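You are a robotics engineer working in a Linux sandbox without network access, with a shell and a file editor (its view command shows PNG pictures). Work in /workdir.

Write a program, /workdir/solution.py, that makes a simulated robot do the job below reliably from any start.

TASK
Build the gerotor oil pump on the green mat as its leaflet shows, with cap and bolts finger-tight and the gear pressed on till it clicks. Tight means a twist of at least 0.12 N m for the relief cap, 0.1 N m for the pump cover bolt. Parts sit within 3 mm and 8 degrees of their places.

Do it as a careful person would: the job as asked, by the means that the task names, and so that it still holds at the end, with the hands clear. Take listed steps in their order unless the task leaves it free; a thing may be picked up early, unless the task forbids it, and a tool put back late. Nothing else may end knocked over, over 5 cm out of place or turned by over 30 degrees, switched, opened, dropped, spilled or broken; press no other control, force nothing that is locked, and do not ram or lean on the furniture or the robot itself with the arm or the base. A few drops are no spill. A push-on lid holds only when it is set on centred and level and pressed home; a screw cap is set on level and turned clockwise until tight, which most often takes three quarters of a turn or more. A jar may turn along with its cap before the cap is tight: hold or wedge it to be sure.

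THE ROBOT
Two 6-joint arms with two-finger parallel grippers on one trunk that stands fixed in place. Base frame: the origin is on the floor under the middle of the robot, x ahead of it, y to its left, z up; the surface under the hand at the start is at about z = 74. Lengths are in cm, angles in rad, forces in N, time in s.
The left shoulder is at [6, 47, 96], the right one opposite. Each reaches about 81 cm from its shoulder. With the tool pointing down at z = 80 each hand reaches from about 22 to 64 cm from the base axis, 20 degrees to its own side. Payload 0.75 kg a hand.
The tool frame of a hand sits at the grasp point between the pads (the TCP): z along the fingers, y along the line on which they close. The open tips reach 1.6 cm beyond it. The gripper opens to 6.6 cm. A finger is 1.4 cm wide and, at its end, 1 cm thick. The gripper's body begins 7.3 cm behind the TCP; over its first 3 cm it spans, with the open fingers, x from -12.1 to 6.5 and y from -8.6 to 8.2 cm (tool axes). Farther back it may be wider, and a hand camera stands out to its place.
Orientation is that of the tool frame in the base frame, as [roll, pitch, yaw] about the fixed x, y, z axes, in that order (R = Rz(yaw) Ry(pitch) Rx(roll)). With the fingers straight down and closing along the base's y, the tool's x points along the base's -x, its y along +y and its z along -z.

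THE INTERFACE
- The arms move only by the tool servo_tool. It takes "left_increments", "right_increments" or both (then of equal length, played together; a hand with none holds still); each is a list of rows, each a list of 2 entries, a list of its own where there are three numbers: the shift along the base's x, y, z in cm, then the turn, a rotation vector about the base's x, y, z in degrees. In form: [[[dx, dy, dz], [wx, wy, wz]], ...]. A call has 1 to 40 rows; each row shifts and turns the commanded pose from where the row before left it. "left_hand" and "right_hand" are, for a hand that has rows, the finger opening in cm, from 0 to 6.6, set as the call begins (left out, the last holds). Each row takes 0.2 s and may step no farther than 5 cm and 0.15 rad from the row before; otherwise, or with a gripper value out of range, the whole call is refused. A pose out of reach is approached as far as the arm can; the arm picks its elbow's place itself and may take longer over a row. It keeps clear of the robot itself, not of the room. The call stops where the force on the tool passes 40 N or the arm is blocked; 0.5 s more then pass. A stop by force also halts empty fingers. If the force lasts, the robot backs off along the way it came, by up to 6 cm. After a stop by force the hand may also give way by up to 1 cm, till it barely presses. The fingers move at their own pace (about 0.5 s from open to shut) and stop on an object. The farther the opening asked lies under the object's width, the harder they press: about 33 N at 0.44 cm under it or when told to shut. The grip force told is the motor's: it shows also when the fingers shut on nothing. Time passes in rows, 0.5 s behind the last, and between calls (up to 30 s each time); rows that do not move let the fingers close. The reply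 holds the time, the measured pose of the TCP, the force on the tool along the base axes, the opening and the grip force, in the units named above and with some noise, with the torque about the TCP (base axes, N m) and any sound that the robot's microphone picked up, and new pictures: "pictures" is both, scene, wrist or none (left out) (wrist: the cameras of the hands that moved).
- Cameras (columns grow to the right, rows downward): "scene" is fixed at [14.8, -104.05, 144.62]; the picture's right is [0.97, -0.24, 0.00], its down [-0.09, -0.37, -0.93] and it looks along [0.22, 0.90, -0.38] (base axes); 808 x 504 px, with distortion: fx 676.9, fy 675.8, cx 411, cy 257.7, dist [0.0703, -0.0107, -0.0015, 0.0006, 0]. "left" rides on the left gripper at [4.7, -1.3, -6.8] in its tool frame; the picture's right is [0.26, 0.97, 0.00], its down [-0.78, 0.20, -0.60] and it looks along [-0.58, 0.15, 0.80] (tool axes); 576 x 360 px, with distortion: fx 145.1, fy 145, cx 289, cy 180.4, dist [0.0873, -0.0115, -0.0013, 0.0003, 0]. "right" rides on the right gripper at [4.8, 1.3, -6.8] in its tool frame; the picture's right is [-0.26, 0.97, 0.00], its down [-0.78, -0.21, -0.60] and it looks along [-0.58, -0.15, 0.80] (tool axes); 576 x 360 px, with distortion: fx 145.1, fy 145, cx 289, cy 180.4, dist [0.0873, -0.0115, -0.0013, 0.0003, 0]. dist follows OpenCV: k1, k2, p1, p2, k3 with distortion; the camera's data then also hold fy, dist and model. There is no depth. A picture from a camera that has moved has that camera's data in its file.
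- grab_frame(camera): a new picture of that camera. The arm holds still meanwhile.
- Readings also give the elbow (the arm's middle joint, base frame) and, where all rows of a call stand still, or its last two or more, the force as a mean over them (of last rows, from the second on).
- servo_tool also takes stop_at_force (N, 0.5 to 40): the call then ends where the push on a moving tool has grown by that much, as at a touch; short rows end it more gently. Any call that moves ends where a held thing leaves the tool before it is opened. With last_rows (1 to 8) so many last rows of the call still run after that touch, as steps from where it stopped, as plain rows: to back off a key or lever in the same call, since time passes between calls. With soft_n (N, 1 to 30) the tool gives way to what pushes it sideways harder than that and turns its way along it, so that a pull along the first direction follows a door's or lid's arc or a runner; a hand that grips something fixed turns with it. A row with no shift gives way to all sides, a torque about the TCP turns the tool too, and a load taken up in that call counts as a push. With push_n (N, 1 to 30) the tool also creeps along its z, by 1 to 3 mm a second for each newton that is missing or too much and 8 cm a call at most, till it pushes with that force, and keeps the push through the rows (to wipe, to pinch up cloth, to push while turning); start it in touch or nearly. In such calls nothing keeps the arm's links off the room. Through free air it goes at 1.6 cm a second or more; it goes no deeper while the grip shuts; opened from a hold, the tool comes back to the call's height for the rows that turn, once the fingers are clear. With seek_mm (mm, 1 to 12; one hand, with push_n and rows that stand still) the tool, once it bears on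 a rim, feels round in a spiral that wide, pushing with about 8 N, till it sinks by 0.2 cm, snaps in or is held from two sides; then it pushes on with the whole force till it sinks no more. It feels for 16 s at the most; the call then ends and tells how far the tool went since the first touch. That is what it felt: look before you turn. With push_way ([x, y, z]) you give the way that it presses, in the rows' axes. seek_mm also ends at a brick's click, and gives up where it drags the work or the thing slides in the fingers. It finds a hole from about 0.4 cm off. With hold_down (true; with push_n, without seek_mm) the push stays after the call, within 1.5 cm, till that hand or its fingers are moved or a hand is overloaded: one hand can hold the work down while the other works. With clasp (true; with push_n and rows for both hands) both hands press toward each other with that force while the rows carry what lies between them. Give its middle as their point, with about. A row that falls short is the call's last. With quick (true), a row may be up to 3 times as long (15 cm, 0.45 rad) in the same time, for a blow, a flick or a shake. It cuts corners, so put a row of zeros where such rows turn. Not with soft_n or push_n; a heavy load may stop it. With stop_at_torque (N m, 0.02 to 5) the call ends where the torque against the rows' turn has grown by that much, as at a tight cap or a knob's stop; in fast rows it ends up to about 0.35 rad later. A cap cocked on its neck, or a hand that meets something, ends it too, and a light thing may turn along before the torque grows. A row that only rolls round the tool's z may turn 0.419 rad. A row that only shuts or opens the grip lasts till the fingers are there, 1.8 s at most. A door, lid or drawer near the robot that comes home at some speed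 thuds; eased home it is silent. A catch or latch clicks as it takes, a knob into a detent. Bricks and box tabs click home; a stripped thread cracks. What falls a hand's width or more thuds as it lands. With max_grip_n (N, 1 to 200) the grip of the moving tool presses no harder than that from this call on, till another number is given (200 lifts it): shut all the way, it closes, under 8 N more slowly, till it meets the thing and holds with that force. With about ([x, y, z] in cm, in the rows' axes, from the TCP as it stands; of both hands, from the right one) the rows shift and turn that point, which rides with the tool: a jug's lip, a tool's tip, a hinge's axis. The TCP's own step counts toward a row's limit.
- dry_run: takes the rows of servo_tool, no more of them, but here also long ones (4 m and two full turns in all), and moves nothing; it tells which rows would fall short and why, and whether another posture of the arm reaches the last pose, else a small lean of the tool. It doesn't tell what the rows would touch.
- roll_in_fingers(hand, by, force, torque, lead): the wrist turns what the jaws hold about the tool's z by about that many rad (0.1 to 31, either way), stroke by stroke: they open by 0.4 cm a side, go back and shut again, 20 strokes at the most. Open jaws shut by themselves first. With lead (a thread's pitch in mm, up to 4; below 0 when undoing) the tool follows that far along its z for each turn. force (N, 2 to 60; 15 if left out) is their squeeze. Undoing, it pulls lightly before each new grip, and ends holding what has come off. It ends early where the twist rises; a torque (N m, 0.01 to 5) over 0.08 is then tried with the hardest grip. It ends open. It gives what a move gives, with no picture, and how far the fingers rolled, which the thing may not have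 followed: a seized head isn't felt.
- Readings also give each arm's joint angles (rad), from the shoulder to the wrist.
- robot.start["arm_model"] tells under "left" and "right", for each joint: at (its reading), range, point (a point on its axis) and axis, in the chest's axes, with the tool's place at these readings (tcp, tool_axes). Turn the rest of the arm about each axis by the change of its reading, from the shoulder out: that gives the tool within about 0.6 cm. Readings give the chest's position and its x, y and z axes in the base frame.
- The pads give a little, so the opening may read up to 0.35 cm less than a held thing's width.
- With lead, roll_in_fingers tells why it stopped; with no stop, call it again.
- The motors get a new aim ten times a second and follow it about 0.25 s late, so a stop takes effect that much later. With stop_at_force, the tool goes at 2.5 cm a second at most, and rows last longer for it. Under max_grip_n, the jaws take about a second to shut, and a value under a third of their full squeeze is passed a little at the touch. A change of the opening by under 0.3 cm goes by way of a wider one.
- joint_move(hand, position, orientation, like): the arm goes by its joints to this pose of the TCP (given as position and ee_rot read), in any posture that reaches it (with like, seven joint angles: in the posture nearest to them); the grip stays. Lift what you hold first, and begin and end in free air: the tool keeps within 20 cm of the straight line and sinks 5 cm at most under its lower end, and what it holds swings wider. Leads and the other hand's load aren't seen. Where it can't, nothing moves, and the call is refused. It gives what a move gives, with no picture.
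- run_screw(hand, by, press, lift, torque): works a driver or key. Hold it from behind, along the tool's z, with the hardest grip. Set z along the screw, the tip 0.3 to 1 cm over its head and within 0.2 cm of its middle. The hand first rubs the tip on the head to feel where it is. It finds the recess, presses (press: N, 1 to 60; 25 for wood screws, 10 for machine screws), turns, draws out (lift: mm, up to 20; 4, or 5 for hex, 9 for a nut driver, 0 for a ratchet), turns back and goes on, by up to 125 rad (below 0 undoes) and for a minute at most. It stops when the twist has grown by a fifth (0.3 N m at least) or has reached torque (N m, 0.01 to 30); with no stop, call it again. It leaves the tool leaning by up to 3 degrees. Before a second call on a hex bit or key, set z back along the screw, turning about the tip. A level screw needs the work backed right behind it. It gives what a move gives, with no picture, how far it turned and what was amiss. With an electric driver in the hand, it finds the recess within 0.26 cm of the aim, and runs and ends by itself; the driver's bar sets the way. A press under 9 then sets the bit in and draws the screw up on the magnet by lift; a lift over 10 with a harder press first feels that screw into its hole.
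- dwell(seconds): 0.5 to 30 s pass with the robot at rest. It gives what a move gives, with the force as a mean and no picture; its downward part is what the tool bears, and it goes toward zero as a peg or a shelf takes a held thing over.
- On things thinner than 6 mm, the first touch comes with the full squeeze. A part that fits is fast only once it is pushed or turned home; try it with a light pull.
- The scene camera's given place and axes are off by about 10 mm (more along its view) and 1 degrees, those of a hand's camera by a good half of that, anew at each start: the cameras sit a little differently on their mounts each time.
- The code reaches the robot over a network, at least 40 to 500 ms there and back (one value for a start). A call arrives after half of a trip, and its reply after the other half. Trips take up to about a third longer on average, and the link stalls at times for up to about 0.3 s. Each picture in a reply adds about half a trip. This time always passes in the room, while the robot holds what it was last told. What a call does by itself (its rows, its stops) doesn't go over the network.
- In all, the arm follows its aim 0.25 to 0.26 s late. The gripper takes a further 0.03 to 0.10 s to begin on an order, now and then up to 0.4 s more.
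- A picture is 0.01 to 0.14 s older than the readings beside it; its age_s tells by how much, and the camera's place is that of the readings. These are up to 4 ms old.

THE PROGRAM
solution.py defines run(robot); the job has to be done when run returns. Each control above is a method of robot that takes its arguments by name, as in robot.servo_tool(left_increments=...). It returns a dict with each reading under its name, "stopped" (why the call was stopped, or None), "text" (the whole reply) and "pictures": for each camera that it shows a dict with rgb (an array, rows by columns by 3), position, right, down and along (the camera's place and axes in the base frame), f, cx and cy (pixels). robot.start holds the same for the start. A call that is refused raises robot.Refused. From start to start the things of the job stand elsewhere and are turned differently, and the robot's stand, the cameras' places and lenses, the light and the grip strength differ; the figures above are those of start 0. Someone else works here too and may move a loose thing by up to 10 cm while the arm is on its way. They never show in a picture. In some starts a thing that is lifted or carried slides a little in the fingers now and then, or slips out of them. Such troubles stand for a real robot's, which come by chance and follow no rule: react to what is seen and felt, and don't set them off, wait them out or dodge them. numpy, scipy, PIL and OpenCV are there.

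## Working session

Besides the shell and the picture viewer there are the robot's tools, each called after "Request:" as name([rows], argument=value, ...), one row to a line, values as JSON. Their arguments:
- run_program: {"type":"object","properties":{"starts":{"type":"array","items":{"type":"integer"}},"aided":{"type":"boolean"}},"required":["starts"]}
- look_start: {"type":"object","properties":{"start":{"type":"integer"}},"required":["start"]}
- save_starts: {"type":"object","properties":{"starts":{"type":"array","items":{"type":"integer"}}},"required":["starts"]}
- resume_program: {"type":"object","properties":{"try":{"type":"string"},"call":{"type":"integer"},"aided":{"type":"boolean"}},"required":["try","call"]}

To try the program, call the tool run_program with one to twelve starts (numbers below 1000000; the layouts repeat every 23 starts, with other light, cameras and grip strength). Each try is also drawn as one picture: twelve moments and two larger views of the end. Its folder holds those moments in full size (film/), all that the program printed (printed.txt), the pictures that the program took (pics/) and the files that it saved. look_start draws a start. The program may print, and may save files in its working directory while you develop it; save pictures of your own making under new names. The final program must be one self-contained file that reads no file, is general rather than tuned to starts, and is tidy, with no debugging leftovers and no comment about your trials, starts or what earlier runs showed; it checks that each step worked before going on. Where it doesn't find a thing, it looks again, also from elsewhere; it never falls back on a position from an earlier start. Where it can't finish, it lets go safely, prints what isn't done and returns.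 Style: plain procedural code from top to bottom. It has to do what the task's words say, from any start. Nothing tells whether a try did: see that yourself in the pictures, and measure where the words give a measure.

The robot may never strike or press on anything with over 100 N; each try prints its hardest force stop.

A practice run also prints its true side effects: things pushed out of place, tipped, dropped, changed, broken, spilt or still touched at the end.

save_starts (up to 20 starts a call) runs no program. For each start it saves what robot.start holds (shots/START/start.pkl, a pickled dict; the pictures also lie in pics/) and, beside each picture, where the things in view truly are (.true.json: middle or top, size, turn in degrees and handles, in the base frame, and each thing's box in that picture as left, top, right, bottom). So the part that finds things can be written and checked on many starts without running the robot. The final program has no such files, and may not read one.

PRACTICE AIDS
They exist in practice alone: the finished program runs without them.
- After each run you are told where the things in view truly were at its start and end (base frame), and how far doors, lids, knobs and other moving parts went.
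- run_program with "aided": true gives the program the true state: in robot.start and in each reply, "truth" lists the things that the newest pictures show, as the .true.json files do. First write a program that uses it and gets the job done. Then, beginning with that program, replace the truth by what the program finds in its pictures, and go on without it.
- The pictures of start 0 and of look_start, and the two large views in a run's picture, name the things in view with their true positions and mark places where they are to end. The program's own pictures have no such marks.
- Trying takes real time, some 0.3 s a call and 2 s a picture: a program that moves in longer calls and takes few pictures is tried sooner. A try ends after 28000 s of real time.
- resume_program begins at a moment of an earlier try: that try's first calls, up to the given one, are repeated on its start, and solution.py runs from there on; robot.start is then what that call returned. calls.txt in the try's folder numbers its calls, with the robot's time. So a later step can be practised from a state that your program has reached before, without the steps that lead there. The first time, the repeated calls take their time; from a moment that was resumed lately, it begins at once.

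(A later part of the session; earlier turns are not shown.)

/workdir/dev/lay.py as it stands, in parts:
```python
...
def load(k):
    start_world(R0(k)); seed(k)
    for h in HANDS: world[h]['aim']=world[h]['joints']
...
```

```bash
cd /workdir; cat src/s9_job.py src/s9z_run.py
```

```text
# ---------------------------------------------------------------- handling a part

# The height on the body at which a part begins to enter, how far it is led in, how far will do,
# and by how much the camera misjudges the held part along the tool's x.
ENTRIES = {"outer rotor": (BODY_TOP, 0.55, 0.3, 0.05), "inner rotor": (BODY_TOP, 1.4, 1.05, 0.0),
           "plunger": (NECK_TOP, 0.6, 0.33, -0.05), "spring": (NECK_TOP, 1.1, 0.7, -0.05),
           "cap": (NECK_TOP + 0.5, 0.85, 0.66, -0.05), "bolt": (BODY_TOP + PLATE + 1.5, 0.8, 0.48, -0.04),
           "cover": (POCKET_FLOOR + SHAFT_TOP, 4.15, 3.75, 0.03), "gear": (POCKET_FLOOR + SHAFT_TOP, 1.9, 1.2, -0.05)}
# Where the aim lies at each try, along the tool's x and y.
PROBES = [(0, 0), (0, 0), (-0.12, 0), (0.12, 0), (0, 0.13), (0, -0.13)]


def expect(hand, name, shift):
    """Measures a thing that may have moved a little since it was last seen. Gives all the things that are seen."""
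    doubt(name, [shift, shift, 0, 0, 0, shift / 6], LEVEL)
    seen = look(hand)
    if name not in seen:
        raise RuntimeError(f"the {name} is not where it was")
    return seen


def withdraw(hand, heights=(0.8, 4), pace=0.8):
    start = where(hand)
    for height in heights:
        move(hand, raised(hand, start, height), pace=pace)


def blocked(hand, goal, short):
    """Goes down to a goal. Tells whether the hand stays so much short of it, even with more force than sticking joints take."""
    return lower(hand, goal) > short and lower(hand, goal, force=8) > short


def descend(hand, name, goal, hover):
    """Lowers the open fingers round a part. They come down anew if the arm has sunk or strayed from the goal."""
    for _ in range(3):
        settle(hand, raised(hand, goal, hover), tolerance=0.1)
        if blocked(hand, goal, 0.35):
            raise RuntimeError(f"the fingers met something on their way to the {name}")
        press(hand, 0)
        look(hand)
        miss = miss_of(hand, goal)
        if abs(miss[2]) < 0.23 and length(miss[:2]) < 0.25:
            break


def check_hold(view, name):
    """Measures a held part anew, as it may have slid, swung or spun between the fingertips. Tells whether it is seen.
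    On a small part a swing or a shift along the line of sight can't be made out, so it is taken only to slide."""
    tool, large = where(view["hand"]), paint_of(name) == GREY
    turns, droop = name in ("body", "cover", "inner rotor", "cap"), 0.03 if name in ("body", "cover") else 0.006
    tips = carry(inverse(world["pose"][name]), TIP)
    shifts = (0.02, 0.02, 0.12) if large else (0.008, 0.008, 0.07)
    doubt(name, [*shifts, droop, droop, 0.04 if turns else 0.01], LEVEL, tips)
    if match(view, name)["score"] > 0.52 and measure(view, name):
        return True
    if large:
        doubt(name, [0.15, 0.02, 0.2, 2 * droop, 0.06, 0.01], tool, tips)
    slides = np.arange(0, 3.6 if name == "inner rotor" else 1.1, 0.5 if large else 0.25)
    slips = np.array([(slide, swing, spin) for slide in slides for swing in (0, -0.22, 0.22)[:1 + 2 * large]
                      for spin in (0, -0.13, 0.13, -0.26, 0.26)[:1 + 4 * turns]])
    pose, down = frame(-TIP) @ world["pose"][name], -tool[2, :3]
    steps = [inverse(pose) @ frame(slide * down, turn(spin * down) @ turn((0, swing, 0))) @ pose for slide, swing, spin in slips]
    return measure_among(view, name, steps, (slips != 0) @ (0.03 if large else 0.1, 0.08, 0.02))


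def draw_in(hand, name, distance):
    if distance > 0.3:
        move(hand, frame(distance * inward(hand, name)) @ where(hand), pace=0.7, free=False)


def pick(hand, name, grip):
    def goal(height):
        return raised(hand, where(name) @ grip, height)
    tall = top_of(name)[2] - carry(goal(0), TIP)[2]
    world["astray"].add(name)
    world["failed"].append(goal(0))
    call_on(hand)
    travel(hand, goal(tall + 2.5), opening_for(name))
    expect(hand, name, 0.15)
    move(hand, goal(min(tall, 1.3) + 0.6), pace=1)
    expect(hand, name, 0.03)
    descend(hand, name, goal(0), min(tall, 1.3) + 0.6)
    pause(hand, 3, 0)
    width = HOLDS[kind_of(name)][1]
    if not 0.85 * width - 0.35 < world[hand]["opening"] < width + 0.45:
        raise RuntimeError(f"the fingers did not get the {name}")
    drag = min(drags_for(hand, name, where(hand)), free_run(hand, name))
    attach(name, hand)
    pose = world["pose"][name]
    displace(name, inverse(pose) @ frame((0, -carry(pose @ grip, TIP)[1], 0)) @ pose)
    doubt(name, [0.04, 0.04, 0.02, 0.005, 0.005, 0.05], where(hand))
    look(hand)
    draw_in(hand, name, drag)
    world[hand]["sag"] = world[hand]["sag"] + 14 * MASSES.get(name, 0) * rates_at(hand, pose[:3, 3])[2] / STIFFNESS
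    withdraw(hand, (0.6, 1.8, 3.2) if name in RACK_HOLES else (1.2, 3.5))
    world["failed"].pop()
    check_hold(picture_by(hand), name)


def let_go(hand, name, parent, pose):
    """Opens the fingers and draws back. The part is taken to come to rest at a pose on the parent."""
    press(hand, 0)
    if parent is None:
        stand(name, pose, (0.3, 0.1), 0.002 + 0.05 * lying(pose))
    else:
        set_node(name, parent, pose, [0.04, 0.04, 0.15, 0.01, 0.01, 0.06])
    pause(hand, 3, world[hand]["opening"] + 1.3)
    withdraw(hand)


def put(hand, name, place):
    def goal(height):
        return raised(hand, place @ inverse(world["pose"][name]), height)
    travel(hand, goal(2))
    view = picture_by(hand)
    check_hold(view, name)
    measure_all(view)
    if blocked(hand, goal(-0.3), 0.9):
        raise RuntimeError(f"the {name} met something as it was set down")
    let_go(hand, name, None, frame((*where(name)[:2, 3], place[2, 3]), place))
    if name in look(hand) and can_stand(name):
        world["astray"].discard(name)


def set_down(hand, name):
    """Puts a held part on the best free place that the hand can reach with the grip that it has."""
    places, costs = free_places(name)
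    index = best_place(hand, name, inverse(world["pose"][name]), places, costs)[1]
    if index is None:
        raise RuntimeError(f"there is no room to set the {name} down")
    put(hand, name, places[index])


def shift(name, plan):
    _, hand, grip, place = plan
    pick(hand, name, grip)
    put(hand, name, place)


def clear_away(names, keep_clear):
    """Moves one of these parts, the one moved the least so far, clear of the given points. Tells whether any could be."""
    for name in sorted(names, key=world["cleared"].count):
        inspect(name)
        plan = best_shift(name, keep_clear)
        if plan[1]:
            world["cleared"].append(name)
            shift(name, plan)
            return True
    return False


def make_room(name, keep_clear=np.zeros((0, 3))):
    """Moves a neighbour away from a part that can't be brought any nearer."""
    lane = lane_of(min(HANDS, key=lambda hand: from_shoulder(hand, where(name)[:3, 3])[0]), name, 10)
    if not clear_away(loose_near(lane, 8, name), np.vstack([widened(lane[::4], 3), keep_clear])):
        raise RuntimeError(f"there is no way to get at the {name}")


def place_body():
    """Sees to it that the body stands on the mat where the main hand can work on it from straight above."""
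    choose_arm()
    bother = 1.5
    for _ in range(9):
        inspect("body")
        _, site, in_the_way = best_site(world["main"], bother)
        stays, present = length(gap(site, where("body"))) < 0.01, place_costs("body", where("body")[None])
        lane = points_on(["body"]) if stays else lane_of(world["main"], "body")
        if clear_away(in_the_way + loose_near(lane, 1.3, "body"), np.vstack([widened(pump_at(site), 1.5), lane])):
            continue
        plan = None if stays else best_shift("body")
        helps = plan and plan[1] and place_costs("body", plan[3][None]) < max(2, present - 0.4)
        site = plan[3] if helps else where("body") if present < 12 else site
        if clear_away(hemmed_in(site), np.vstack([widened(pump_at(site), 1.5), lane])):
            continue
        if helps:
            shift("body", plan)
            bother += 1
        elif present < 12:
            return
        else:
            make_room("body", widened(pump_at(site), 1.5))
    world["balked"].append(world["main"])
    raise RuntimeError("the body could not be brought within reach")


def fetch(name):
    """Gets a part into the main hand, by way of a nearer place on the mat where that makes it easier to fit."""
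    hand = world["main"]
    for _ in range(6):
        if world["parent"][name] is None:
            inspect(name)
        grips = grips_of(name, where(name))
        cost, index = best_grip(hand, name, grips, fitting_costs(name, grips))
        plan = best_shift(name) if cost > 2.5 else (np.inf, None, None, None)
        if index is not None and cost < plan[0] + 0.5:
            return pick(hand, name, grips[index])
        if plan[1] and (length(gap(plan[3], where(name))) > 1.5 or lying(where(name))):
            shift(name, plan)
        else:
            make_room(name)
    raise RuntimeError(f"the {name} could not be brought within reach")


def choose_seat(hand, name):
    """The way to turn the held part on the body that suits the arm and leaves the body in the camera's sight."""
    seats, (entry, depth, _, _) = seats_of(name), ENTRIES[kind_of(name)]
    tools = where("body") @ frame(UP * (entry - depth + 0.3 - SEATS[name][2])) @ seats @ inverse(world["pose"][name])
    outward = where("body")[:3, :3] @ (*SEATS[name][:2], 0) / 5
    boxes = np.delete(gripper_boxes(opening_for(name)), [0, 4], axis=0)
    index = best_of(hand, tools, 0.3 + 0.3 * tools[:, :3, 0] @ outward, boxes, obstacles())[1]
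    if index is None:
        raise RuntimeError(f"the {name} is held in a way in which it can't be fitted")
    return seats[index]


def insert(name):
    """Leads the held part into its seat, and tries again, a little to the side, where it bears on a rim."""
    hand, (entry, depth, enough, bias) = world["main"], ENTRIES[kind_of(name)]
    chosen, offset, height = choose_seat(hand, name), np.zeros(3), entry
    partner = {"inner rotor": "outer rotor", "bolt": "cover"}.get(kind_of(name))

    def seat():
        return min(seats_of(name), key=lambda pose: length(gap(pose, chosen)))

    def goal(level):
        place = seat()
        if partner == "cover":
            holes = carry(world["pose"]["cover"], [(-EAR, 0, PLATE), (EAR, 0, PLATE)])
            place[:2, 3] += 0.9 * (holes[np.argmax(holes @ place[:3, 3])] - place[:3, 3])[:2]
        return where("body") @ frame(UP * (level - place[2, 3])) @ place @ inverse(world["pose"][name]) @ frame(offset)

    def foot():
        return carry(world["pose"][name], UP * shape_of(name)["bounds"][0, 2])

    def too_low():
        return name in ("outer rotor", "plunger") and carry(inverse(world["pose"][name]), TIP)[2] < enough + 0.15
    travel(hand, raised(hand, goal(entry), 2))
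    view = picture_by(hand)
    held = check_hold(view, name)
    doubt("body", [0.25, 0.25, 0, 0, 0, 0.04])
    if "body" not in measure_all(view):
        travel(hand, raised(hand, goal(entry) @ frame((-4, 0, 0)), 2))
        expect(hand, "body", 0.05)
        travel(hand, raised(hand, goal(entry), 2))
    move(hand, goal(entry + 0.5), pace=0.8)
    for x, y in PROBES:
        offset = np.array([x + bias, y, 0])
        for _ in range(3):
            settle(hand, goal(height + 0.4), foot())
            held |= name in expect(hand, "body", 0.02)
            if length(miss_of(hand, goal(height), foot())[:2]) < 0.07:
                break
        held &= not too_low()
        if not held:
            break
        height = entry - depth + lower(hand, goal(entry - depth), foot())
        if entry - height > enough:
            return seat()
        move(hand, goal(height + 0.6), pace=0.5)
        view = picture_by(hand)
        if paint_of(name) == GREY:
            doubt(name, [0, 0, 0, 0, 0.06, 0], where(hand), carry(inverse(world["pose"][name]), TIP))
        held = check_hold(view, name)
        if partner:
            doubt(partner, [0, 0, 0, 0, 0, 0.06])
            measure(view, partner)
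        doubt("body", [0.1, 0.1, 0, 0, 0, 0.02])
    if not held:
        withdraw(hand)
        set_down(hand, name)
    raise RuntimeError(f"the {name} did not go in" if held else f"the {name} was not seen to sit well in the fingers")
# ---------------------------------------------------------------- the steps of the leaflet

PITCH, FLAT = 0.125, np.pi / 3
# How far above its seat a part stands before it is screwed or pressed home.
PROUD = {"cap": 0.7, "bolt": 0.72, "gear": 0.3}


def home_of(name):
    return np.array(SEATS[name] if world["parent"][name] == "body" else RACK_HOLES[name][:3, 3])


def height_of(name):
    """How far a part stands above its seat or its hole in the rack."""
    return world["pose"][name][2, 3] - home_of(name)[2]


def stand_home(name, height, yaw, spin):
    """Takes a part to stand upright in its seat or hole, turned by about this yaw and no higher than it can."""
    proud = PROUD.get(kind_of(name), 0) * (world["parent"][name] == "body")
    pose = upright(*home_of(name) + UP * np.clip(height, 0, 1.1 * proud), yaw)
    set_node(name, world["parent"][name], pose, [0.03, 0.03, 0.03 + 0.08 * proud, 0.003, 0.003, spin])


def shows_home(view, name):
    """Whether a picture shows a part where it is believed to stand on the body or in the rack.
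    Only its inner edges count, as the body's own outline looks like that of the cover or a rotor."""
    if not measure(view, world["parent"][name]):
        return False
    share = paint_share(view, name, view["back"] @ relate(view["hand"], name)[0])
    if name == "plunger":
        return share > 0.06
    if not measure_turned(view, name) or share < 0.3 or lean_of(world["pose"][name]) > 0.15:
        return False
    pose, edges = view["back"] @ relate(view["hand"], name)[0], edges_of(view, name)
    score = fit_pose(view, pose, edges[np.hypot(edges[:, 0], edges[:, 1]) < 2.4], 1e4 * np.eye(6), pose, (1.5,))["score"]
    return score > 0.42 and -0.3 < height_of(name) < 0.3 + 1.5 * PROUD.get(kind_of(name), 0)


def check_home(name, slack=0.05):
    """Looks for a part in its seat or hole, give or take some slack, from where the hand is and then from elsewhere."""
    parent, pose, eyes = world["parent"][name], world["pose"][name], []
    for attempt in range(4):
        set_node(name, parent, pose, [slack, slack, 0.15 + slack, slack / 4, slack / 4, 0.06])
        if parent == "body":
            doubt("body", np.multiply([0.15, 0.15, 0, 0, 0, 0.03], 1 + attempt))
        view = view_of(top_of(name), 11, eyes) if attempt else picture_by(world["working"])
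        if view is not None and shows_home(view, name):
            stand_home(name, height_of(name), yaw_of(world["pose"][name]), 0.02)
            return True
    return False


def regain(name):
    """After a mishap, finds the body again, and then the part: in its seat, in the rack or somewhere on the mat."""
    doubt("body", [0.3, 0.3, 0, 0, 0, 0.06])
    view = view_of(top_of("body"), 15)
    if world["parent"]["cover"] == "body":
        doubt("cover", [0, 0, 0, 0, 0, 0.03])
    if view is None or match(view, "body")["score"] < 0.6 or "body" not in measure_all(view):
        inspect("body") if children_of("body") else place_body()
    if world["parent"][name] in HANDS or (world["parent"][name] is None and name not in world["astray"]):
        return
    last, proud = where(name), frame(UP * PROUD.get(kind_of(name), 0))
    homes = {"body": proud @ seats_of(name)[0], "rack": RACK_HOLES.get(name), world["parent"][name]: world["pose"][name]}
    for parent in ("body", "rack"):
        if homes.get(parent) is not None and length(gap(where(parent) @ homes[parent], last)[:2]) < 6:
            set_node(name, parent, homes[parent], np.zeros(6))
            if check_home(name, 0.2):
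                return
    stand(name, upright(*last[:2, 3], MAT, yaw_of(last)), (1.0, 0.2))
    world["astray"].add(name)


def over_head(hand, name):
    """The tool straight over a part on the body, with the wrist's axis on the seat's, the fingers on two flats,
    and the camera above the body, or one of its ears, as far as the wrist allows."""
    x, y, z = SEATS[name]
    tips = carry(where("body"), (x, y, z + height_of(name) + HOLDS[kind_of(name)][0]))
    bearing = from_shoulder(hand, tips)[1]
    outward = wrap(yaw_of(where("body")) + np.arctan2(y, x) - bearing, 2 * np.pi if x or y else np.pi)
    facing = bearing + np.clip(outward, -1.8, 1.8)
    return tool_pose(tips, facing + wrap(yaw_of(where(name)) - facing, FLAT)) @ frame((0.25, 0, 0))


def tip_height(hand):
    """How far the fingertips are above the body's foot."""
    return carry(relate("body", hand)[0], TIP)[2]


def reach_down(hand, name):
    call_on(hand)
    travel(hand, raised(hand, over_head(hand, name), 3.5), opening_for(name))
    expect(hand, "body", 0.15)
    move(hand, raised(hand, over_head(hand, name), 1.8), pace=1)
    expect(hand, "body", 0.03)
    descend(hand, name, over_head(hand, name), 1.8)


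def take_hold(hand, name):
    """Shuts the fingers on a part that stands on the body. Tells whether they have it where they should."""
    width = HOLDS[kind_of(name)][1]
    drive(hand, [pressing_aim(hand, 0)] * 3, 0)
    return width - 0.35 < world[hand]["opening"] < 1.12 * width


def release(hand, name):
    press(hand, 0)
    pause(hand, 3, opening_for(name))


def roll(hand, angle, pace=0.35, sink=0.0, **options):
    """Turns the wrist, counterclockwise from above, while the hand sinks by so much."""
    aim = world[hand]["aim"]
    change = ROLL * angle + np.linalg.solve(rates_at(hand), np.r_[-sink * UP, 0, 0, 0])
    return drive(hand, np.linspace(aim, aim + change, 2 + int(abs(angle) / pace))[1:], **options)


def twist_of(hand, reply):
    """The torque with which the hand turns clockwise."""
    return -float(np.dot(reply[hand + "_ft_torque"], world[hand]["read"][:3, 2]))


def strain_of(hand):
    """The same torque, judged by how far the wrist trails its aim."""
    return 10 * (world[hand]["joints"] - world[hand]["aim"])[5]


def tighten(hand):
    """Turns on in small steps. Tells whether the twist that the screw takes comes to well over finger-tight.
    Pressing shifts the torque's reading, so only its rise counts. The turning ends before the head rolls in the fingers."""
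    restate(hand, world[hand]["joints"])
    press(hand, 14)
    rest = twist_of(hand, pause(hand, 3)) - strain_of(hand)
    twists, opening = [0.0] * 10, world[hand]["opening"]
    for step in range(16):
        twists.append((twist_of(hand, roll(hand, -0.03, 0.02)) - rest + strain_of(hand)) / 2)
        if max(np.mean(twists[-3:]) - 0.27, np.mean(twists[-6:]) - 0.22, np.mean(twists[-10:]) - 0.18) > 0:
            return True
        if world[hand]["opening"] > opening + 0.1 or (step > 6 and np.mean(twists[-5:]) < 0.12):
            break
    return np.convolve(twists, np.full(4, 0.25)).max() > 0.18


def stroke(hand, name):
    """Turns a cap or bolt that is in the fingers by two thirds of a turn, or till it is tight, and tells if it is.
    The hand presses down on it so that the body doesn't turn along. Fingertips that rub on the body prove nothing."""
    rest = twist_of(hand, press(hand, 11))
    start = world[hand]["joints"][5]
    reply = roll(hand, -4 * FLAT, 0.105, 2 / 3 * PITCH, stop_at_torque=0.08)
    resisted = (reply["stopped"] or twist_of(hand, reply) > rest + 0.13) and world[hand]["opening"] > 0.9
    tight = resisted and tighten(hand) and tip_height(hand) > TOWER_TOP + 0.2
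    height = height_of(name) + (world[hand]["joints"][5] - start) * PITCH / (2 * np.pi)
    stand_home(name, height, facing_of(where(hand)) - yaw_of(where("body")), 0.1)
    return tight


def note_miss(hand, name):
    """What a failed grip tells of a cap or bolt: the fingers were above its head, on a bolt's flange or on the cap's corners."""
    tips, height, opening = tip_height(hand) - SEATS[name][2], height_of(name), world[hand]["opening"]
    if opening < 0.9:
        height = min(height, tips - shape_of(name)["bounds"][1, 2])
    elif opening < 1.75:
        height = max(height, tips - 0.15)
    stand_home(name, height, yaw_of(world["pose"][name]) + FLAT / 3 * (opening > 1.75), 0.15)


def follow_body(hand, name, most):
    """Measures the body, which may have turned along with a screw by up to some angle. Tells whether it is seen."""
    view, pivot, yaws = picture_by(hand), frame(SEATS[name]), np.arange(0, most, 0.07)
    doubt("body", [0.15, 0.15, 0, 0, 0, 0.04], pivot=SEATS[name])
    steps = [pivot @ upright(0, 0, 0, -yaw) @ inverse(pivot) for yaw in yaws]
    return measure_among(view, "body", steps, yaws / 10) and "body" in measure_all(view)


def screw_in(name):
    hand, arm = world["main"], world[world["main"]]
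    reach_down(hand, name)
    for _ in range(26):
        roll(hand, FLAT * np.floor((2.8 - arm["aim"][5]) / FLAT))
        gripped = take_hold(hand, name)
        tight = gripped and stroke(hand, name)
        if not gripped:
            note_miss(hand, name)
        release(hand, name)
        if tight:
            withdraw(hand)
            follow_body(hand, name, 0.6)
            if check_home(name) and height_of(name) < 0.35:
                return
            raise RuntimeError(f"the {name} is stuck above its seat")
        roll(hand, joints_for(hand, over_head(hand, name))[5] - arm["aim"][5])
        if gripped and (follow_body(hand, name, 0.1) or follow_body(hand, name, 0.6)):
            settle(hand, over_head(hand, name), tolerance=0.12, level=0.12, tries=3)
        else:
            reach_down(hand, name)
    raise RuntimeError(f"the {name} did not come tight")


def skew_of(name):
    return wrap(yaw_of(world["pose"][name]), np.pi)


def true_up(name):
    """Turns the cover on the shaft till its holes stand over those of the body.
    It may turn as the fingers shut, so it is measured while they hold it."""
    hand = world["main"]
    for allowed in (0.035, 0.035, 0.05, 0.07, 0.09):
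        if abs(skew_of(name)) < allowed:
            return
        reach_down(hand, name)
        for _ in range(4 * take_hold(hand, name)):
            view = picture_by(hand)
            if not measure_turned(view, name) or name not in measure_all(view) or abs(skew_of(name)) < 0.015:
                break
            turn_joints(hand, -skew_of(name) * ROLL, free=False)
            stand_home(name, 0, yaw_of(world["pose"][name]) - skew_of(name), 0.02)
        release(hand, name)
        withdraw(hand)
        if not check_home(name):
            break
    raise RuntimeError(f"the {name} is not in line with the body")


def press_on(name):
    """Presses the gear down its shaft till it clicks."""
    hand = world["main"]
    reach_down(hand, name)
    if take_hold(hand, name):
        for force in (8, 13, 18, 18):
            press(hand, force)
    release(hand, name)
    withdraw(hand)
    if "snap" not in world["heard"] or not check_home(name):
        raise RuntimeError(f"the {name} did not click")


def fit(name):
    """Does one step of the leaflet, from whatever state an earlier attempt at it has left."""
    if name == "cap" and world["parent"]["spring"] != "body":
        fit("spring")
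    if world["parent"][name] != "body":
        if world["parent"][name] != world["main"]:
            fetch(name)
        world["heard"] = ""
        seat = insert(name)
        let_go(world["main"], name, "body", frame(UP * PROUD.get(kind_of(name), 0)) @ seat)
        if name == "bolt 1" and abs(skew_of("cover")) > 0.045:
            true_up("cover")
        if not check_home(name):
            raise RuntimeError(f"the {name} is not seen in its seat")
    finish = {"cap": screw_in, "cover": true_up, "bolt": screw_in, "gear": press_on}.get(kind_of(name))
    if finish:
        finish(name)


def back_off(for_good=False):
    """After a mishap the hand lets go of anything that it isn't carrying and rises.
    It sets down what it carries, unless that is a part which can't stand and will be tried again."""
    hand = world["working"]
    if hand is None:
        return
    press(hand, 0)
    pause(hand, 3, None if children_of(hand) else max(2.5, world[hand]["opening"] + 0.8))
    for name in children_of(hand):
        draw_in(hand, name, drags_for(hand, name, where(hand)))
    withdraw(hand, (2, 7), 1.5)
    for name in children_of(hand):
        if for_good or can_stand(name) or hand != world["main"] or lying(where(name)):
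            set_down(hand, name)


def persist(step, *arguments):
    """Tries a step till it works, a few times at most."""
    for attempt in range(9):
        try:
            if attempt:
                back_off()
                if step is fit:
                    regain(*arguments)
                if arguments == ("cap",) and world["parent"]["cap"] != "body":
                    regain("spring")
                for name in world["astray"] & set(children_of(None)):
                    inspect(name)
            step(*arguments)
            return True
        except Exception as trouble:
            print("Trouble:", trouble)
    return False


def run(robot):
    start_world(robot)
    steps = [("finding the kit", survey), ("placing the body", place_body)]
    steps += [(f"fitting the {name}", fit, name) for name in SEATS]
    while steps and persist(*steps[0][1:]):
        steps.pop(0)
    if steps:
        persist(back_off, True)
    if world["working"] is not None:
        persist(park, world["working"])
    print("Not done: " + ", ".join(step[0] for step in steps) + "." if steps else "The pump is built.")
```

```bash
cd /workdir; cat src/s6_move.py; grep -n "def postures" -A32 src/*.py | cut -d- -f3- | head -80
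```

```text
# ---------------------------------------------------------------- moving an arm
# A joint follows its aim only outside a dead band. Its sag is the middle of that band, its slack the aim's place in it.

DOWN = np.diag([-1.0, 1.0, -1.0])
STIFFNESS = np.array([4300, 21000, 45000, 2000, 3700, 1900])
ROLL = np.eye(6)[5]
WIDE, WRIST, ARM = 6.6, 20.0, 60.6


def restate(hand, aim):
    """Commands an aim outright. Rows only tell changes, and the robot's own sum of them drifts."""
    arm, pose = world[hand], forward(world[hand]["chain"], aim)[0]
    arm["aim"], angles = aim, Rotation.from_matrix(pose[:3, :3]).as_euler("xyz")
    with suppress(world["robot"].Refused):
        take_readings(world["robot"].joint_move(hand=hand, position=pose[:3, 3].tolist(), orientation=angles.tolist(),
                                                like=list(arm["angles"])))


def rows_along(chain, path):
    """(row, joints) for steps along a path of joint angles, none longer than a row may be."""
    rows = []
    for start, end in zip(path, path[1:]):
        step = gap(forward(chain, start)[0], forward(chain, end)[0]).round(9)
        if length(step[:3]) > 4.8 or length(step[3:]) > (0.145 if (end - start)[:5].any() else 0.4):
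            rows += rows_along(chain, [start, (start + end) / 2, end])
        else:
            rows.append(([step[:3].tolist(), np.degrees(step[3:]).tolist()], end))
    return rows


def drive(hand, path, opening=None, **options):
    """Leads the joints' aim along a path, one row for each of its points."""
    arm = world[hand]
    rows = rows_along(arm["chain"], [arm["aim"], *path])
    if opening is not None:
        options[hand + "_hand"] = float(np.clip(opening, 0, WIDE))
    for first in range(0, len(rows), 40):
        increments, aims = zip(*rows[first:first + 40])
        reply = world["robot"].servo_tool(**{hand + "_increments": list(increments)}, **options)
        take_readings(reply)
        arm["aim"], world["heard"] = aims[-1], world["heard"] + str(reply.get("heard") or "")
        if reply["stopped"]:
            restate(hand, arm["joints"])
        for name in children_of(hand):
            if arm["opening"] < 0.5 or "left the tool" in (reply["stopped"] or ""):
                stand(name, upright(*where(name)[:2, 3], MAT, yaw_of(where(name))), (1.0, 0.2))
                raise RuntimeError(f"the {name} slipped out of the fingers")
        if reply["stopped"]:
            break
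    return reply


def pause(hand, rows=1, opening=None, **options):
    return drive(hand, [world[hand]["aim"]] * rows, opening, **options)


def slack_of(hand):
    return world[hand]["aim"] - world[hand]["joints"] - world[hand]["sag"]


def tool_pose(tips, facing, tilt=0.0):
    """The tool with its fingertips at a point, its camera looking along a heading and its fingers tilted that way."""
    return frame(tips, turn(UP * facing) @ turn((0, -tilt, 0)) @ DOWN) @ frame(-TIP)


def facing_of(tools):
    return np.arctan2(-tools[..., 0, 1], tools[..., 1, 1])


def from_shoulder(hand, point):
    """How far a point lies from the shoulder, level, and along which heading."""
    x, y = point[:2] - world[hand]["chain"]["points"][1, :2]
    return np.hypot(x, y), np.arctan2(y, x)


def postures(hand, tools):
    """For any number of tool poses: how far the wrist is from the shoulder, and the rough joint angles, elbow up."""
    across, ahead = tools[..., :3, 1], tools[..., :3, 2]
    wrist = tools[..., :3, 3] - WRIST * ahead - world[hand]["chain"]["points"][1]
    stretch = np.linalg.norm(wrist, axis=-1)
    bearing, rise = np.arctan2(wrist[..., 1], wrist[..., 0]), np.arcsin(wrist[..., 2] / stretch)
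    bend = np.arccos(np.minimum(stretch / ARM, 1))
    forearm = np.stack([np.cos(bend - rise) * np.cos(bearing), np.cos(bend - rise) * np.sin(bearing), np.sin(rise - bend)], -1)
    side = np.stack([-np.sin(bearing), np.cos(bearing), 0 * bearing], -1)
    hinge = np.cross(forearm, ahead)
    return stretch, np.stack([-bearing, np.pi / 2 - 0.2 - rise - bend, 2 * bend + 0.2,
                              np.arctan2(-(side * ahead).sum(-1), (side * hinge).sum(-1)),
                              np.arccos(np.clip((forearm * ahead).sum(-1), -1, 1)),
                              np.arctan2((np.cross(hinge, ahead) * across).sum(-1), (hinge * across).sum(-1))], -1)


def joints_for(hand, goal):
    """The readings at which the tool truly stands at the goal, or None if the arm can't get there."""
    arm = world[hand]
    goal = goal @ inverse(world["pose"][hand + " play"] @ world["pose"][hand])
    joints = solve_joints(arm["chain"], goal, postures(hand, goal)[1] + [0, -0.02, 0.04, 0, 0, 0])
    if joints is None:
        return None
    joints = joints - arm["error"]
    low, high = arm["chain"]["range"].T
    return joints if (joints > low + 0.08).all() and (joints < high - 0.01).all() else None


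def turn_joints(hand, change, pace=2.5, free=True, **options):
    """Turns the joints by so much, taking up their slack first. A move in free air shows where their bands end."""
    arm = world[hand]
    start, way = arm["joints"], np.sign(change) * (np.abs(change) > 1e-4)
    first = arm["aim"] + way * np.maximum(0, 0.9 * arm["band"] - way * slack_of(hand))
    poses = [forward(arm["chain"], first + change * share)[0] for share in np.linspace(0, 1, 7)]
    steps = np.array([gap(pose, after) for pose, after in zip(poses, poses[1:])])
    count = int(6 * max(np.linalg.norm(steps[:, :3], axis=1).max() / pace, np.linalg.norm(steps[:, 3:], axis=1).max() / 0.1)) + 1
    reply = drive(hand, [first + change * row / count for row in range(int(count < 4), count + 1)], **options)
    if reply["stopped"]:
        raise RuntimeError(f"the {hand} arm was stopped: {reply['stopped']}")
    if free:
        moved, slack, band = way * (arm["joints"] - start), slack_of(hand), arm["band"]
        trust = np.clip(moved / 0.05, 0.4, 1) * (moved > 0.004)
        surprise = slack - np.clip(slack + trust * (way * band - slack), -band, band)
        if np.abs(change).max() < 0.08:
            arm["band"] = np.clip(band + way * surprise / 2, 0.85 * BAND, 1.45 * BAND)
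        arm["sag"] = arm["sag"] + surprise - way * (arm["band"] - band)
    return reply


def move(hand, goal, **options):
    joints = joints_for(hand, goal)
    if joints is None:
        raise RuntimeError(f"the {hand} arm can't reach a pose")
    return turn_joints(hand, joints - world[hand]["joints"], **options)


def miss_of(hand, goal, point=TIP):
    """The shift that a point of the tool lacks, and the turn that the tool lacks, to a goal."""
    return gap(where(hand) @ frame(point), goal @ frame(point))


def rates_at(hand, point=TIP):
    """The shift of a point of the tool, and the tool's turn, for a step of each joint."""
    pose, rates = forward(world[hand]["chain"], world[hand]["joints"] + world[hand]["error"])
    rates[:3] += np.cross(rates[3:].T, pose[:3, :3] @ point).T
    return rates


def joint_steps(hand, step, allowed, point, sticky):
    """The joints' change for a step of a point of the tool. Sticky joints are left alone where the others can do."""
    step, rates = step / allowed, rates_at(hand, point) / allowed[:, None]
    change = np.linalg.solve(rates.T @ rates + np.eye(6), rates.T @ step)
    for joint in sticky:
        others = rates * (np.arange(6) != joint)
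        without = np.linalg.solve(others.T @ others + np.eye(6), others.T @ step)
        if length(others @ without - step) < 0.75:
            rates, change = others, without
    return change


def settle(hand, goal, point=TIP, tolerance=0.06, level=0.3, tries=5):
    """Creeps up on a goal in free air until a point of the tool is within the tolerance of its place sideways.
    The shoulder, which sticks the most, always comes from above."""
    allowed = np.array([tolerance, tolerance, level, 0.022, 0.022, tolerance / 6])
    for _ in range(tries):
        miss = miss_of(hand, goal, point)
        if max(length(miss[:2]) / tolerance, np.abs(miss / allowed).max()) < 1:
            return
        change = joint_steps(hand, miss, allowed, point, (1, 2, 5, 3, 0))
        if length(miss[3:]) > 0.3:
            move(hand, goal)
        elif change[1] < -1e-4:
            turn_joints(hand, change + np.array([0, -0.025, 0, 0, 0.025, 0]))
            move(hand, goal, pace=0.6)
        else:
            turn_joints(hand, 0.85 * change)


def pressure(hand):
    """With how many newtons the hand presses down, by how far its aim lies beyond the dead bands."""
    rates, slack, band = rates_at(hand)[2], slack_of(hand), world[hand]["band"]
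    return -rates @ (slack - np.clip(slack, -band, band)) / (rates ** 2 / STIFFNESS).sum()


def pressing_aim(hand, force):
    """The aim at which the hand, where it stands, presses straight down with this force."""
    arm, rates = world[hand], rates_at(hand)[2]
    return arm["joints"] + arm["sag"] - force * rates / STIFFNESS - np.sign(force * rates) * arm["band"] * (np.abs(rates) > 12)


def press(hand, force):
    """Presses down with about this force. A reading far beyond it shows that the arm sags more than was thought."""
    for _ in range(2):
        reply = drive(hand, np.linspace(world[hand]["aim"], pressing_aim(hand, force), 3 + int(force / 4))[1:])
        surplus = reply[hand + "_force"][2] - force - 7
        if not force or surplus < 4:
            break
        world[hand]["sag"] = world[hand]["sag"] + surplus * rates_at(hand)[2] / STIFFNESS
    return reply


def lower(hand, goal, point=TIP, force=4.0):
    """Goes down to a goal in short steps, or till it presses with this force. Tells how far it stays above the goal.
    At each step the shoulder lags the wrist a little, which would carry the tool outward."""
    drift = 0.06 * heading(from_shoulder(hand, goal[:3, 3])[1])
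    for _ in range(20):
        miss = miss_of(hand, goal, point)
        if miss[2] > -0.12 or pressure(hand) > force:
            break
        step = np.r_[0.8 * miss[:2] - drift[:2], max(0.75 * miss[2], -0.5), 0.5 * miss[3:5], 0.7 * miss[5]]
        change = joint_steps(hand, step, np.array([0.04, 0.04, 0.08, 0.015, 0.015, 0.01]), point, (2, 5, 3, 0))
        turn_joints(hand, change, pace=0.3, free=False)
    return -miss_of(hand, goal, point)[2]
src/s6_move.py:76:def postures(hand, tools):
    """For any number of tool poses: how far the wrist is from the shoulder, and the rough joint angles, elbow up."""
    across, ahead = tools[..., :3, 1], tools[..., :3, 2]
    wrist = tools[..., :3, 3] - WRIST * ahead - world[hand]["chain"]["points"][1]
    stretch = np.linalg.norm(wrist, axis=-1)
    bearing, rise = np.arctan2(wrist[..., 1], wrist[..., 0]), np.arcsin(wrist[..., 2] / stretch)
    bend = np.arccos(np.minimum(stretch / ARM, 1))
    forearm = np.stack([np.cos(bend - rise) * np.cos(bearing), np.cos(bend - rise) * np.sin(bearing), np.sin(rise - bend)], -1)
    side = np.stack([-np.sin(bearing), np.cos(bearing), 0 * bearing], -1)
    hinge = np.cross(forearm, ahead)
    return stretch, np.stack([-bearing, np.pi / 2 - 0.2 - rise - bend, 2 * bend + 0.2,
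                              np.arctan2(-(side * ahead).sum(-1), (side * hinge).sum(-1)),
                              np.arccos(np.clip((forearm * ahead).sum(-1), -1, 1)),
                              np.arctan2((np.cross(hinge, ahead) * across).sum(-1), (hinge * across).sum(-1))], -1)


def joints_for(hand, goal):
    """The readings at which the tool truly stands at the goal, or None if the arm can't get there."""
    arm = world[hand]
    goal = goal @ inverse(world["pose"][hand + " play"] @ world["pose"][hand])
    joints = solve_joints(arm["chain"], goal, postures(hand, goal)[1] + [0, -0.02, 0.04, 0, 0, 0])
    if joints is None:
        return None
    joints = joints - arm["error"]
    low, high = arm["chain"]["range"].T
    return joints if (joints > low + 0.08).all() and (joints < high - 0.01).all() else None


def turn_joints(hand, change, pace=2.5, free=True, **options):
    """Turns the joints by so much, taking up their slack first. A move in free air shows where their bands end."""
    arm = world[hand]
    start, way = arm["joints"], np.sign(change) * (np.abs(change) > 1e-4)
    first = arm["aim"] + way * np.maximum(0, 0.9 * arm["band"] - way * slack_of(hand))
```

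```bash
cd /workdir; cat dev/mock.py; cat /tmp/wrapper.py; ls runs | sed 's/_start/ /' | awk '{print $1, $2, $2%23}' | awk '$1>="024"' | tr '\n' ';'
```

```text
"""kinematic mock of the planner: no robot, no vision"""
from lay import *
import os
LOG=[]
def _move(hand,goal,opening=None,**k):
    j=sol.joints_for(hand,goal)
    if j is None: raise RuntimeError(f'{hand} unreachable {goal[:3,3]}')
    a=world[hand]
    if opening is not None: a['opening']=opening
    pts=obstacles(M['skip']); r=min(room_round(forward(a['chain'],q+a['error'])[0],gripper_boxes(a['opening']),pts) for q in np.linspace(a['joints'],j,12))
    if r<.05: LOG.append(f'!room {r:.2f} {M["now"]} at {goal[:3,3].round()}')
    a['joints']=a['aim']=j
M={'skip':[],'now':''}
def _lower(hand,goal,point=TIP,force=4):
    world[hand]['joints']=sol.joints_for(hand,goal); return 0.
def _pause(hand,rows=1,opening=None,**k):
    if opening is not None: world[hand]['opening']=opening if opening else HOLDS[kind_of(M['now'])][1]-.1
    return {}
def _inspect(n):
    M['skip']=[]; M['now']=n
    v=view_of(top_of(n),12) or view_of(top_of(n),17)
    if not v: LOG.append('!no view '+n)
_pick=sol.pick
def pick(h,n,g):
    M['mover']-=world['parent'][n] is None
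    if M['mover']==0:
        M['mover']=-1; P,half=world['mat']
        for _ in range(200):
            Q=frame(M['R'].uniform(6,10)*heading(M['R'].uniform(0,7)))@where(n)@upright(0,0,0,M['R'].normal(0,.1))
            if clearances(n,Q[None],points_on(standing([n])))[0]>1.2 and (np.abs(carry(inverse(P),Q[:3,3])[:2])<half-3).all() and min(from_shoulder(x,Q[:3,3])[0] for x in HANDS)<72.5:
                world['pose'][n]=Q; LOG.append('MOVED '+n); raise RuntimeError('moved')
    M['now']=n; M['skip']=[n,world['parent'][n]]; LOG.append(f"{n[:3]}{n[-1] if 'bolt' in n else ''}:{h[0]}{np.degrees(tilt_of(where(n)@g)):.0f}"+(f"[{drags_for(h,n,where(n)@g):.1f}/{free_run(h,n):.1f}]" if drags_for(h,n,where(n)@g)>0 else '')); _pick(h,n,g)
_put=sol.put
def put(h,n,p): LOG[-1]+='>'; _put(h,n,p); world['pose'][n]=frame((*M['R'].normal(0,.25,2),0))@world['pose'][n]@upright(0,0,0,M['R'].normal(0,.05))
sol.pick=pick; sol.put=put
sol.move=_move; sol.lower=_lower; sol.pause=_pause; sol.inspect=_inspect
sol.settle=lambda h,g,*a,**k:None
sol.press=lambda *a,**k:None
sol.picture_by=lambda h:{'hand':h}
sol.measure=lambda *a:True
sol.check_hold=lambda *a:True
sol.restate=lambda *a:None; sol.descend=lambda h,n,g,x:_lower(h,g)
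sol.prominence=lambda *a:1
def scatter(k):
    R=np.random.default_rng(k); u=R.random()
    rack=upright(30,8.9,74,-np.pi/4) if u<.07 else upright(50.8,12.1,74,-.75*np.pi) if u<.14 and k>=5000 else upright(R.choice([32.5,37.5,42.5]),.1+5*R.integers(6),74,-np.pi/2)
    for n in THINGS: world['pose'].pop(n,None)
    set_node('rack',None,rack,np.full(6,.01))
    for n,h in RACK_HOLES.items(): set_node(n,'rack',h,np.full(6,.01))
    for n,(a,b,c,d) in {'body':(13,32,9,28),'outer rotor':(-3,20,7,30),'cover':(-3,20,10,30),'gear':(-3,34,-4,31),'cap':(-3,35,-5,31.6),'plunger':(-3,35,-5,31.6)}.items():
        while 1:
            P=rack@upright(R.uniform(a,b),R.uniform(c,d),0,R.uniform(-3.2,3.2)); o=[x for x in standing() if x!='rack' and x not in RACK_HOLES]
            if clearances(n,P[None],points_on(['rack']))[0]>.8 and abs(carry(inverse(rack),P[:3,3])[1])>1.7 and (not o or clearances(n,P[None],points_on(o))[0]>2.7) and all(length(P[:2,3]-where(x)[:2,3])>5 for x in o) and min(from_shoulder(h,P[:3,3])[0] for h in HANDS)<72.5: break
        set_node(n,None,P,np.full(6,.01))
    outline_mat(carry(where('rack'),[(x,y,0) for x in (-6.5,35.5) for y in (-6,33)]*2))
def again(f,*a):
    for i in range(4):
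        try: return f(*a)
        except RuntimeError as e:
            if i==3 or children_of(world['main']): raise
            if str(e)!='moved': LOG.append('?'+str(e)[-22:])
def build(k,prep=None):
    LOG.clear(); load(k%23); M['R']=np.random.default_rng(k)
    if k>=1000: scatter(k)
    if k>=23:
        for h in HANDS: world[h]['error']=M['R'].normal(0,1,6)*np.radians([1.5,1,1.5,4,2,3])*.7
    R=M['R']
    if k>=23: outline_mat(carry(where('rack'),[(x,y,0) for x in (-7.2+R.normal(0,.15),36.3+R.normal(0,.3)) for y in (-6+R.normal(0,.3),33+R.normal(0,.3))]*2))
    if 23<=k<1000:
        for n in children_of(None):
            if n!='rack': world['pose'][n]=frame((*R.normal(0,.45,2),0))@world['pose'][n]@upright(0,0,0,R.normal(0,.02))
    M['mover']=R.integers(1,5) if os.environ.get('MOVE') else -1
    if prep: prep()
    t=time.time(); choose_arm(); LOG.append(world['main']); ims=[top(k%23,3.0,(230,255))]
    try:
        call_on(world['main']); again(sol.place_body); ims.append(top(k%23,3.0,(230,255)))
        for n in SEATS:
            again(sol.fetch,n); M['skip']=['body']+children_of('body'); seat=sol.insert(n); LOG[-1]+='/%.1f'%postures(world['main'],where(world['main']))[1][3]; sol.let_go(world['main'],n,'body',seat)
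    except RuntimeError as e: LOG.append('!! '+str(e))
    if '!' in ''.join(LOG) or '?' in ''.join(LOG) or not os.environ.get('Q'): print(k,' '.join(LOG),'%.0fs'%(time.time()-t)); return ims[0 if k>=1000 else -1]
if __name__=='__main__':
    ks=[k for a in sys.argv[1:] for k in (range(*map(int,a.split(':'))) if ':' in a else [int(a)])]
    ims=[i for i in [build(k) for k in ks] if i is not None][:24]; ims+=[i*0 for i in ims[:1]]*(-len(ims)%6)
    if ims: cv2.imwrite('../v/m%d.png'%ks[0],np.vstack([np.hstack(ims[i:i+6]) for i in range(0,len(ims),6)])[...,::-1])
import sys; sys.path.insert(0,'/workdir/dev')
import tracer as T
def run(robot): T.go(robot)
024 212 5;024 288 12;024 300 1;024 324 2;024 349 4;024 376 8;024 400 9;024 425 11;024 451 14;024 477 17;024 501 18;024 526 20;025 557 5;025 576 1;025 600 2;025 625 4;026 552 0;026 652 8;026 676 9;026 701 11;026 727 14;026 751 15;026 776 17;026 800 18;026 825 20;026 849 21;026 873 22;026 884 10;027 652 8;027 701 11;028 625 4;028 652 8;029 625 4;029 652 8;030 921 1;030 923 3;030 926 6;030 927 7;030 928 8;030 930 10;030 932 12;030 933 13;030 936 16;030 938 18;030 939 19;030 940 20;031 943 0;031 945 2;031 947 4;031 948 5;031 952 9;031 954 11;031 957 14;031 958 15;031 960 17;031 963 20;031 964 21;031 965 22;032 1000 11;032 1001 12;032 1002 13;032 1003 14;032 1004 15;032 1005 16;032 1006 17;032 1007 18;032 1008 19;032 1009 20;032 1010 21;032 1011 22;033 1010 21;
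```

```bash
cd /workdir; grep -rn "dry_run" --include=*.py . 2>/dev/null | grep -v "^./runs" | head; cd dev; cat lay.py | head -50; python3 - <<'EOF'
import pickle
s=pickle.load(open('/workdir/shots/1/start.pkl','rb'))
for j in s['arm_model']['left']['joints'] if isinstance(s['arm_model']['left'],dict) and 'joints' in s['arm_model']['left'] else []: print(j)
print(s['arm_model']['left'].keys() if isinstance(s['arm_model']['left'],dict) else s['arm_model']['left'])
EOF
```

```text
from drv import *
import drv, json, glob, sol
def things(k):
    seen={}
    for f in sorted(glob.glob(f'/workdir/shots/{k}/pics/*.true.json')):
        d=json.load(open(f)); d=d if isinstance(d,list) else d.get('things',d)
        for t in d: seen[(t['name'],tuple(t['centre']))]=t
    return list(seen.values())
class R0:
    def __init__(s,k): s.start=pickle.load(open(f'/workdir/shots/{k}/start.pkl','rb'))
def load(k):
    start_world(R0(k)); seed(k)
    for h in HANDS: world[h]['aim']=world[h]['joints']
def top(k,sc=3.6,size=(300,300)):
    im=np.full((*size,3),255,np.uint8); px=lambda p:(int((42-p[1])*sc),int((92-p[0])*sc))
    for h,y in (('l',47),('r',-47)):
        for r in (53,72): cv2.circle(im,px((6,y)),int(r*sc),(200,200,255) if r==53 else (230,230,230),1)
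    if known('rack'):
        Q=carry(where('rack'),[(-6,-7.5,0),(36,-7.5,0),(36,34.5,0),(-6,34.5,0)]); cv2.polylines(im,[np.array([px(p) for p in Q])],True,(0,160,0))
    for n in THINGS:
        if known(n):
            for p in carry(where(n),shape_of(n)['edges'][:,:3]): cv2.circle(im,px(p),0,{'cap':(255,0,0),'plunger':(200,150,0),'spring':(255,0,0),'gear':(0,0,255),'cover':(0,150,150),'outer rotor':(150,0,150)}.get(n,(0,0,0)),-1)
    cv2.putText(im,str(k),(3,14),0,.5,(0,0,0)); return im
if __name__=='__main__':
    ims=[]
    for k in range(23):
        try: load(k)
        except Exception as e: print(k,e)
        ims.append(top(k,3.0,(230,255))); print(k,[n for n in THINGS if not known(n)],end='; ')
    ims.append(ims[0]*0); cv2.imwrite('../v/a.png',np.vstack([np.hstack(ims[i:i+6]) for i in range(0,24,6)])[...,::-1])
dict_keys(['at', 'range', 'point', 'axis', 'slides', 'tcp', 'tool_axes'])
```

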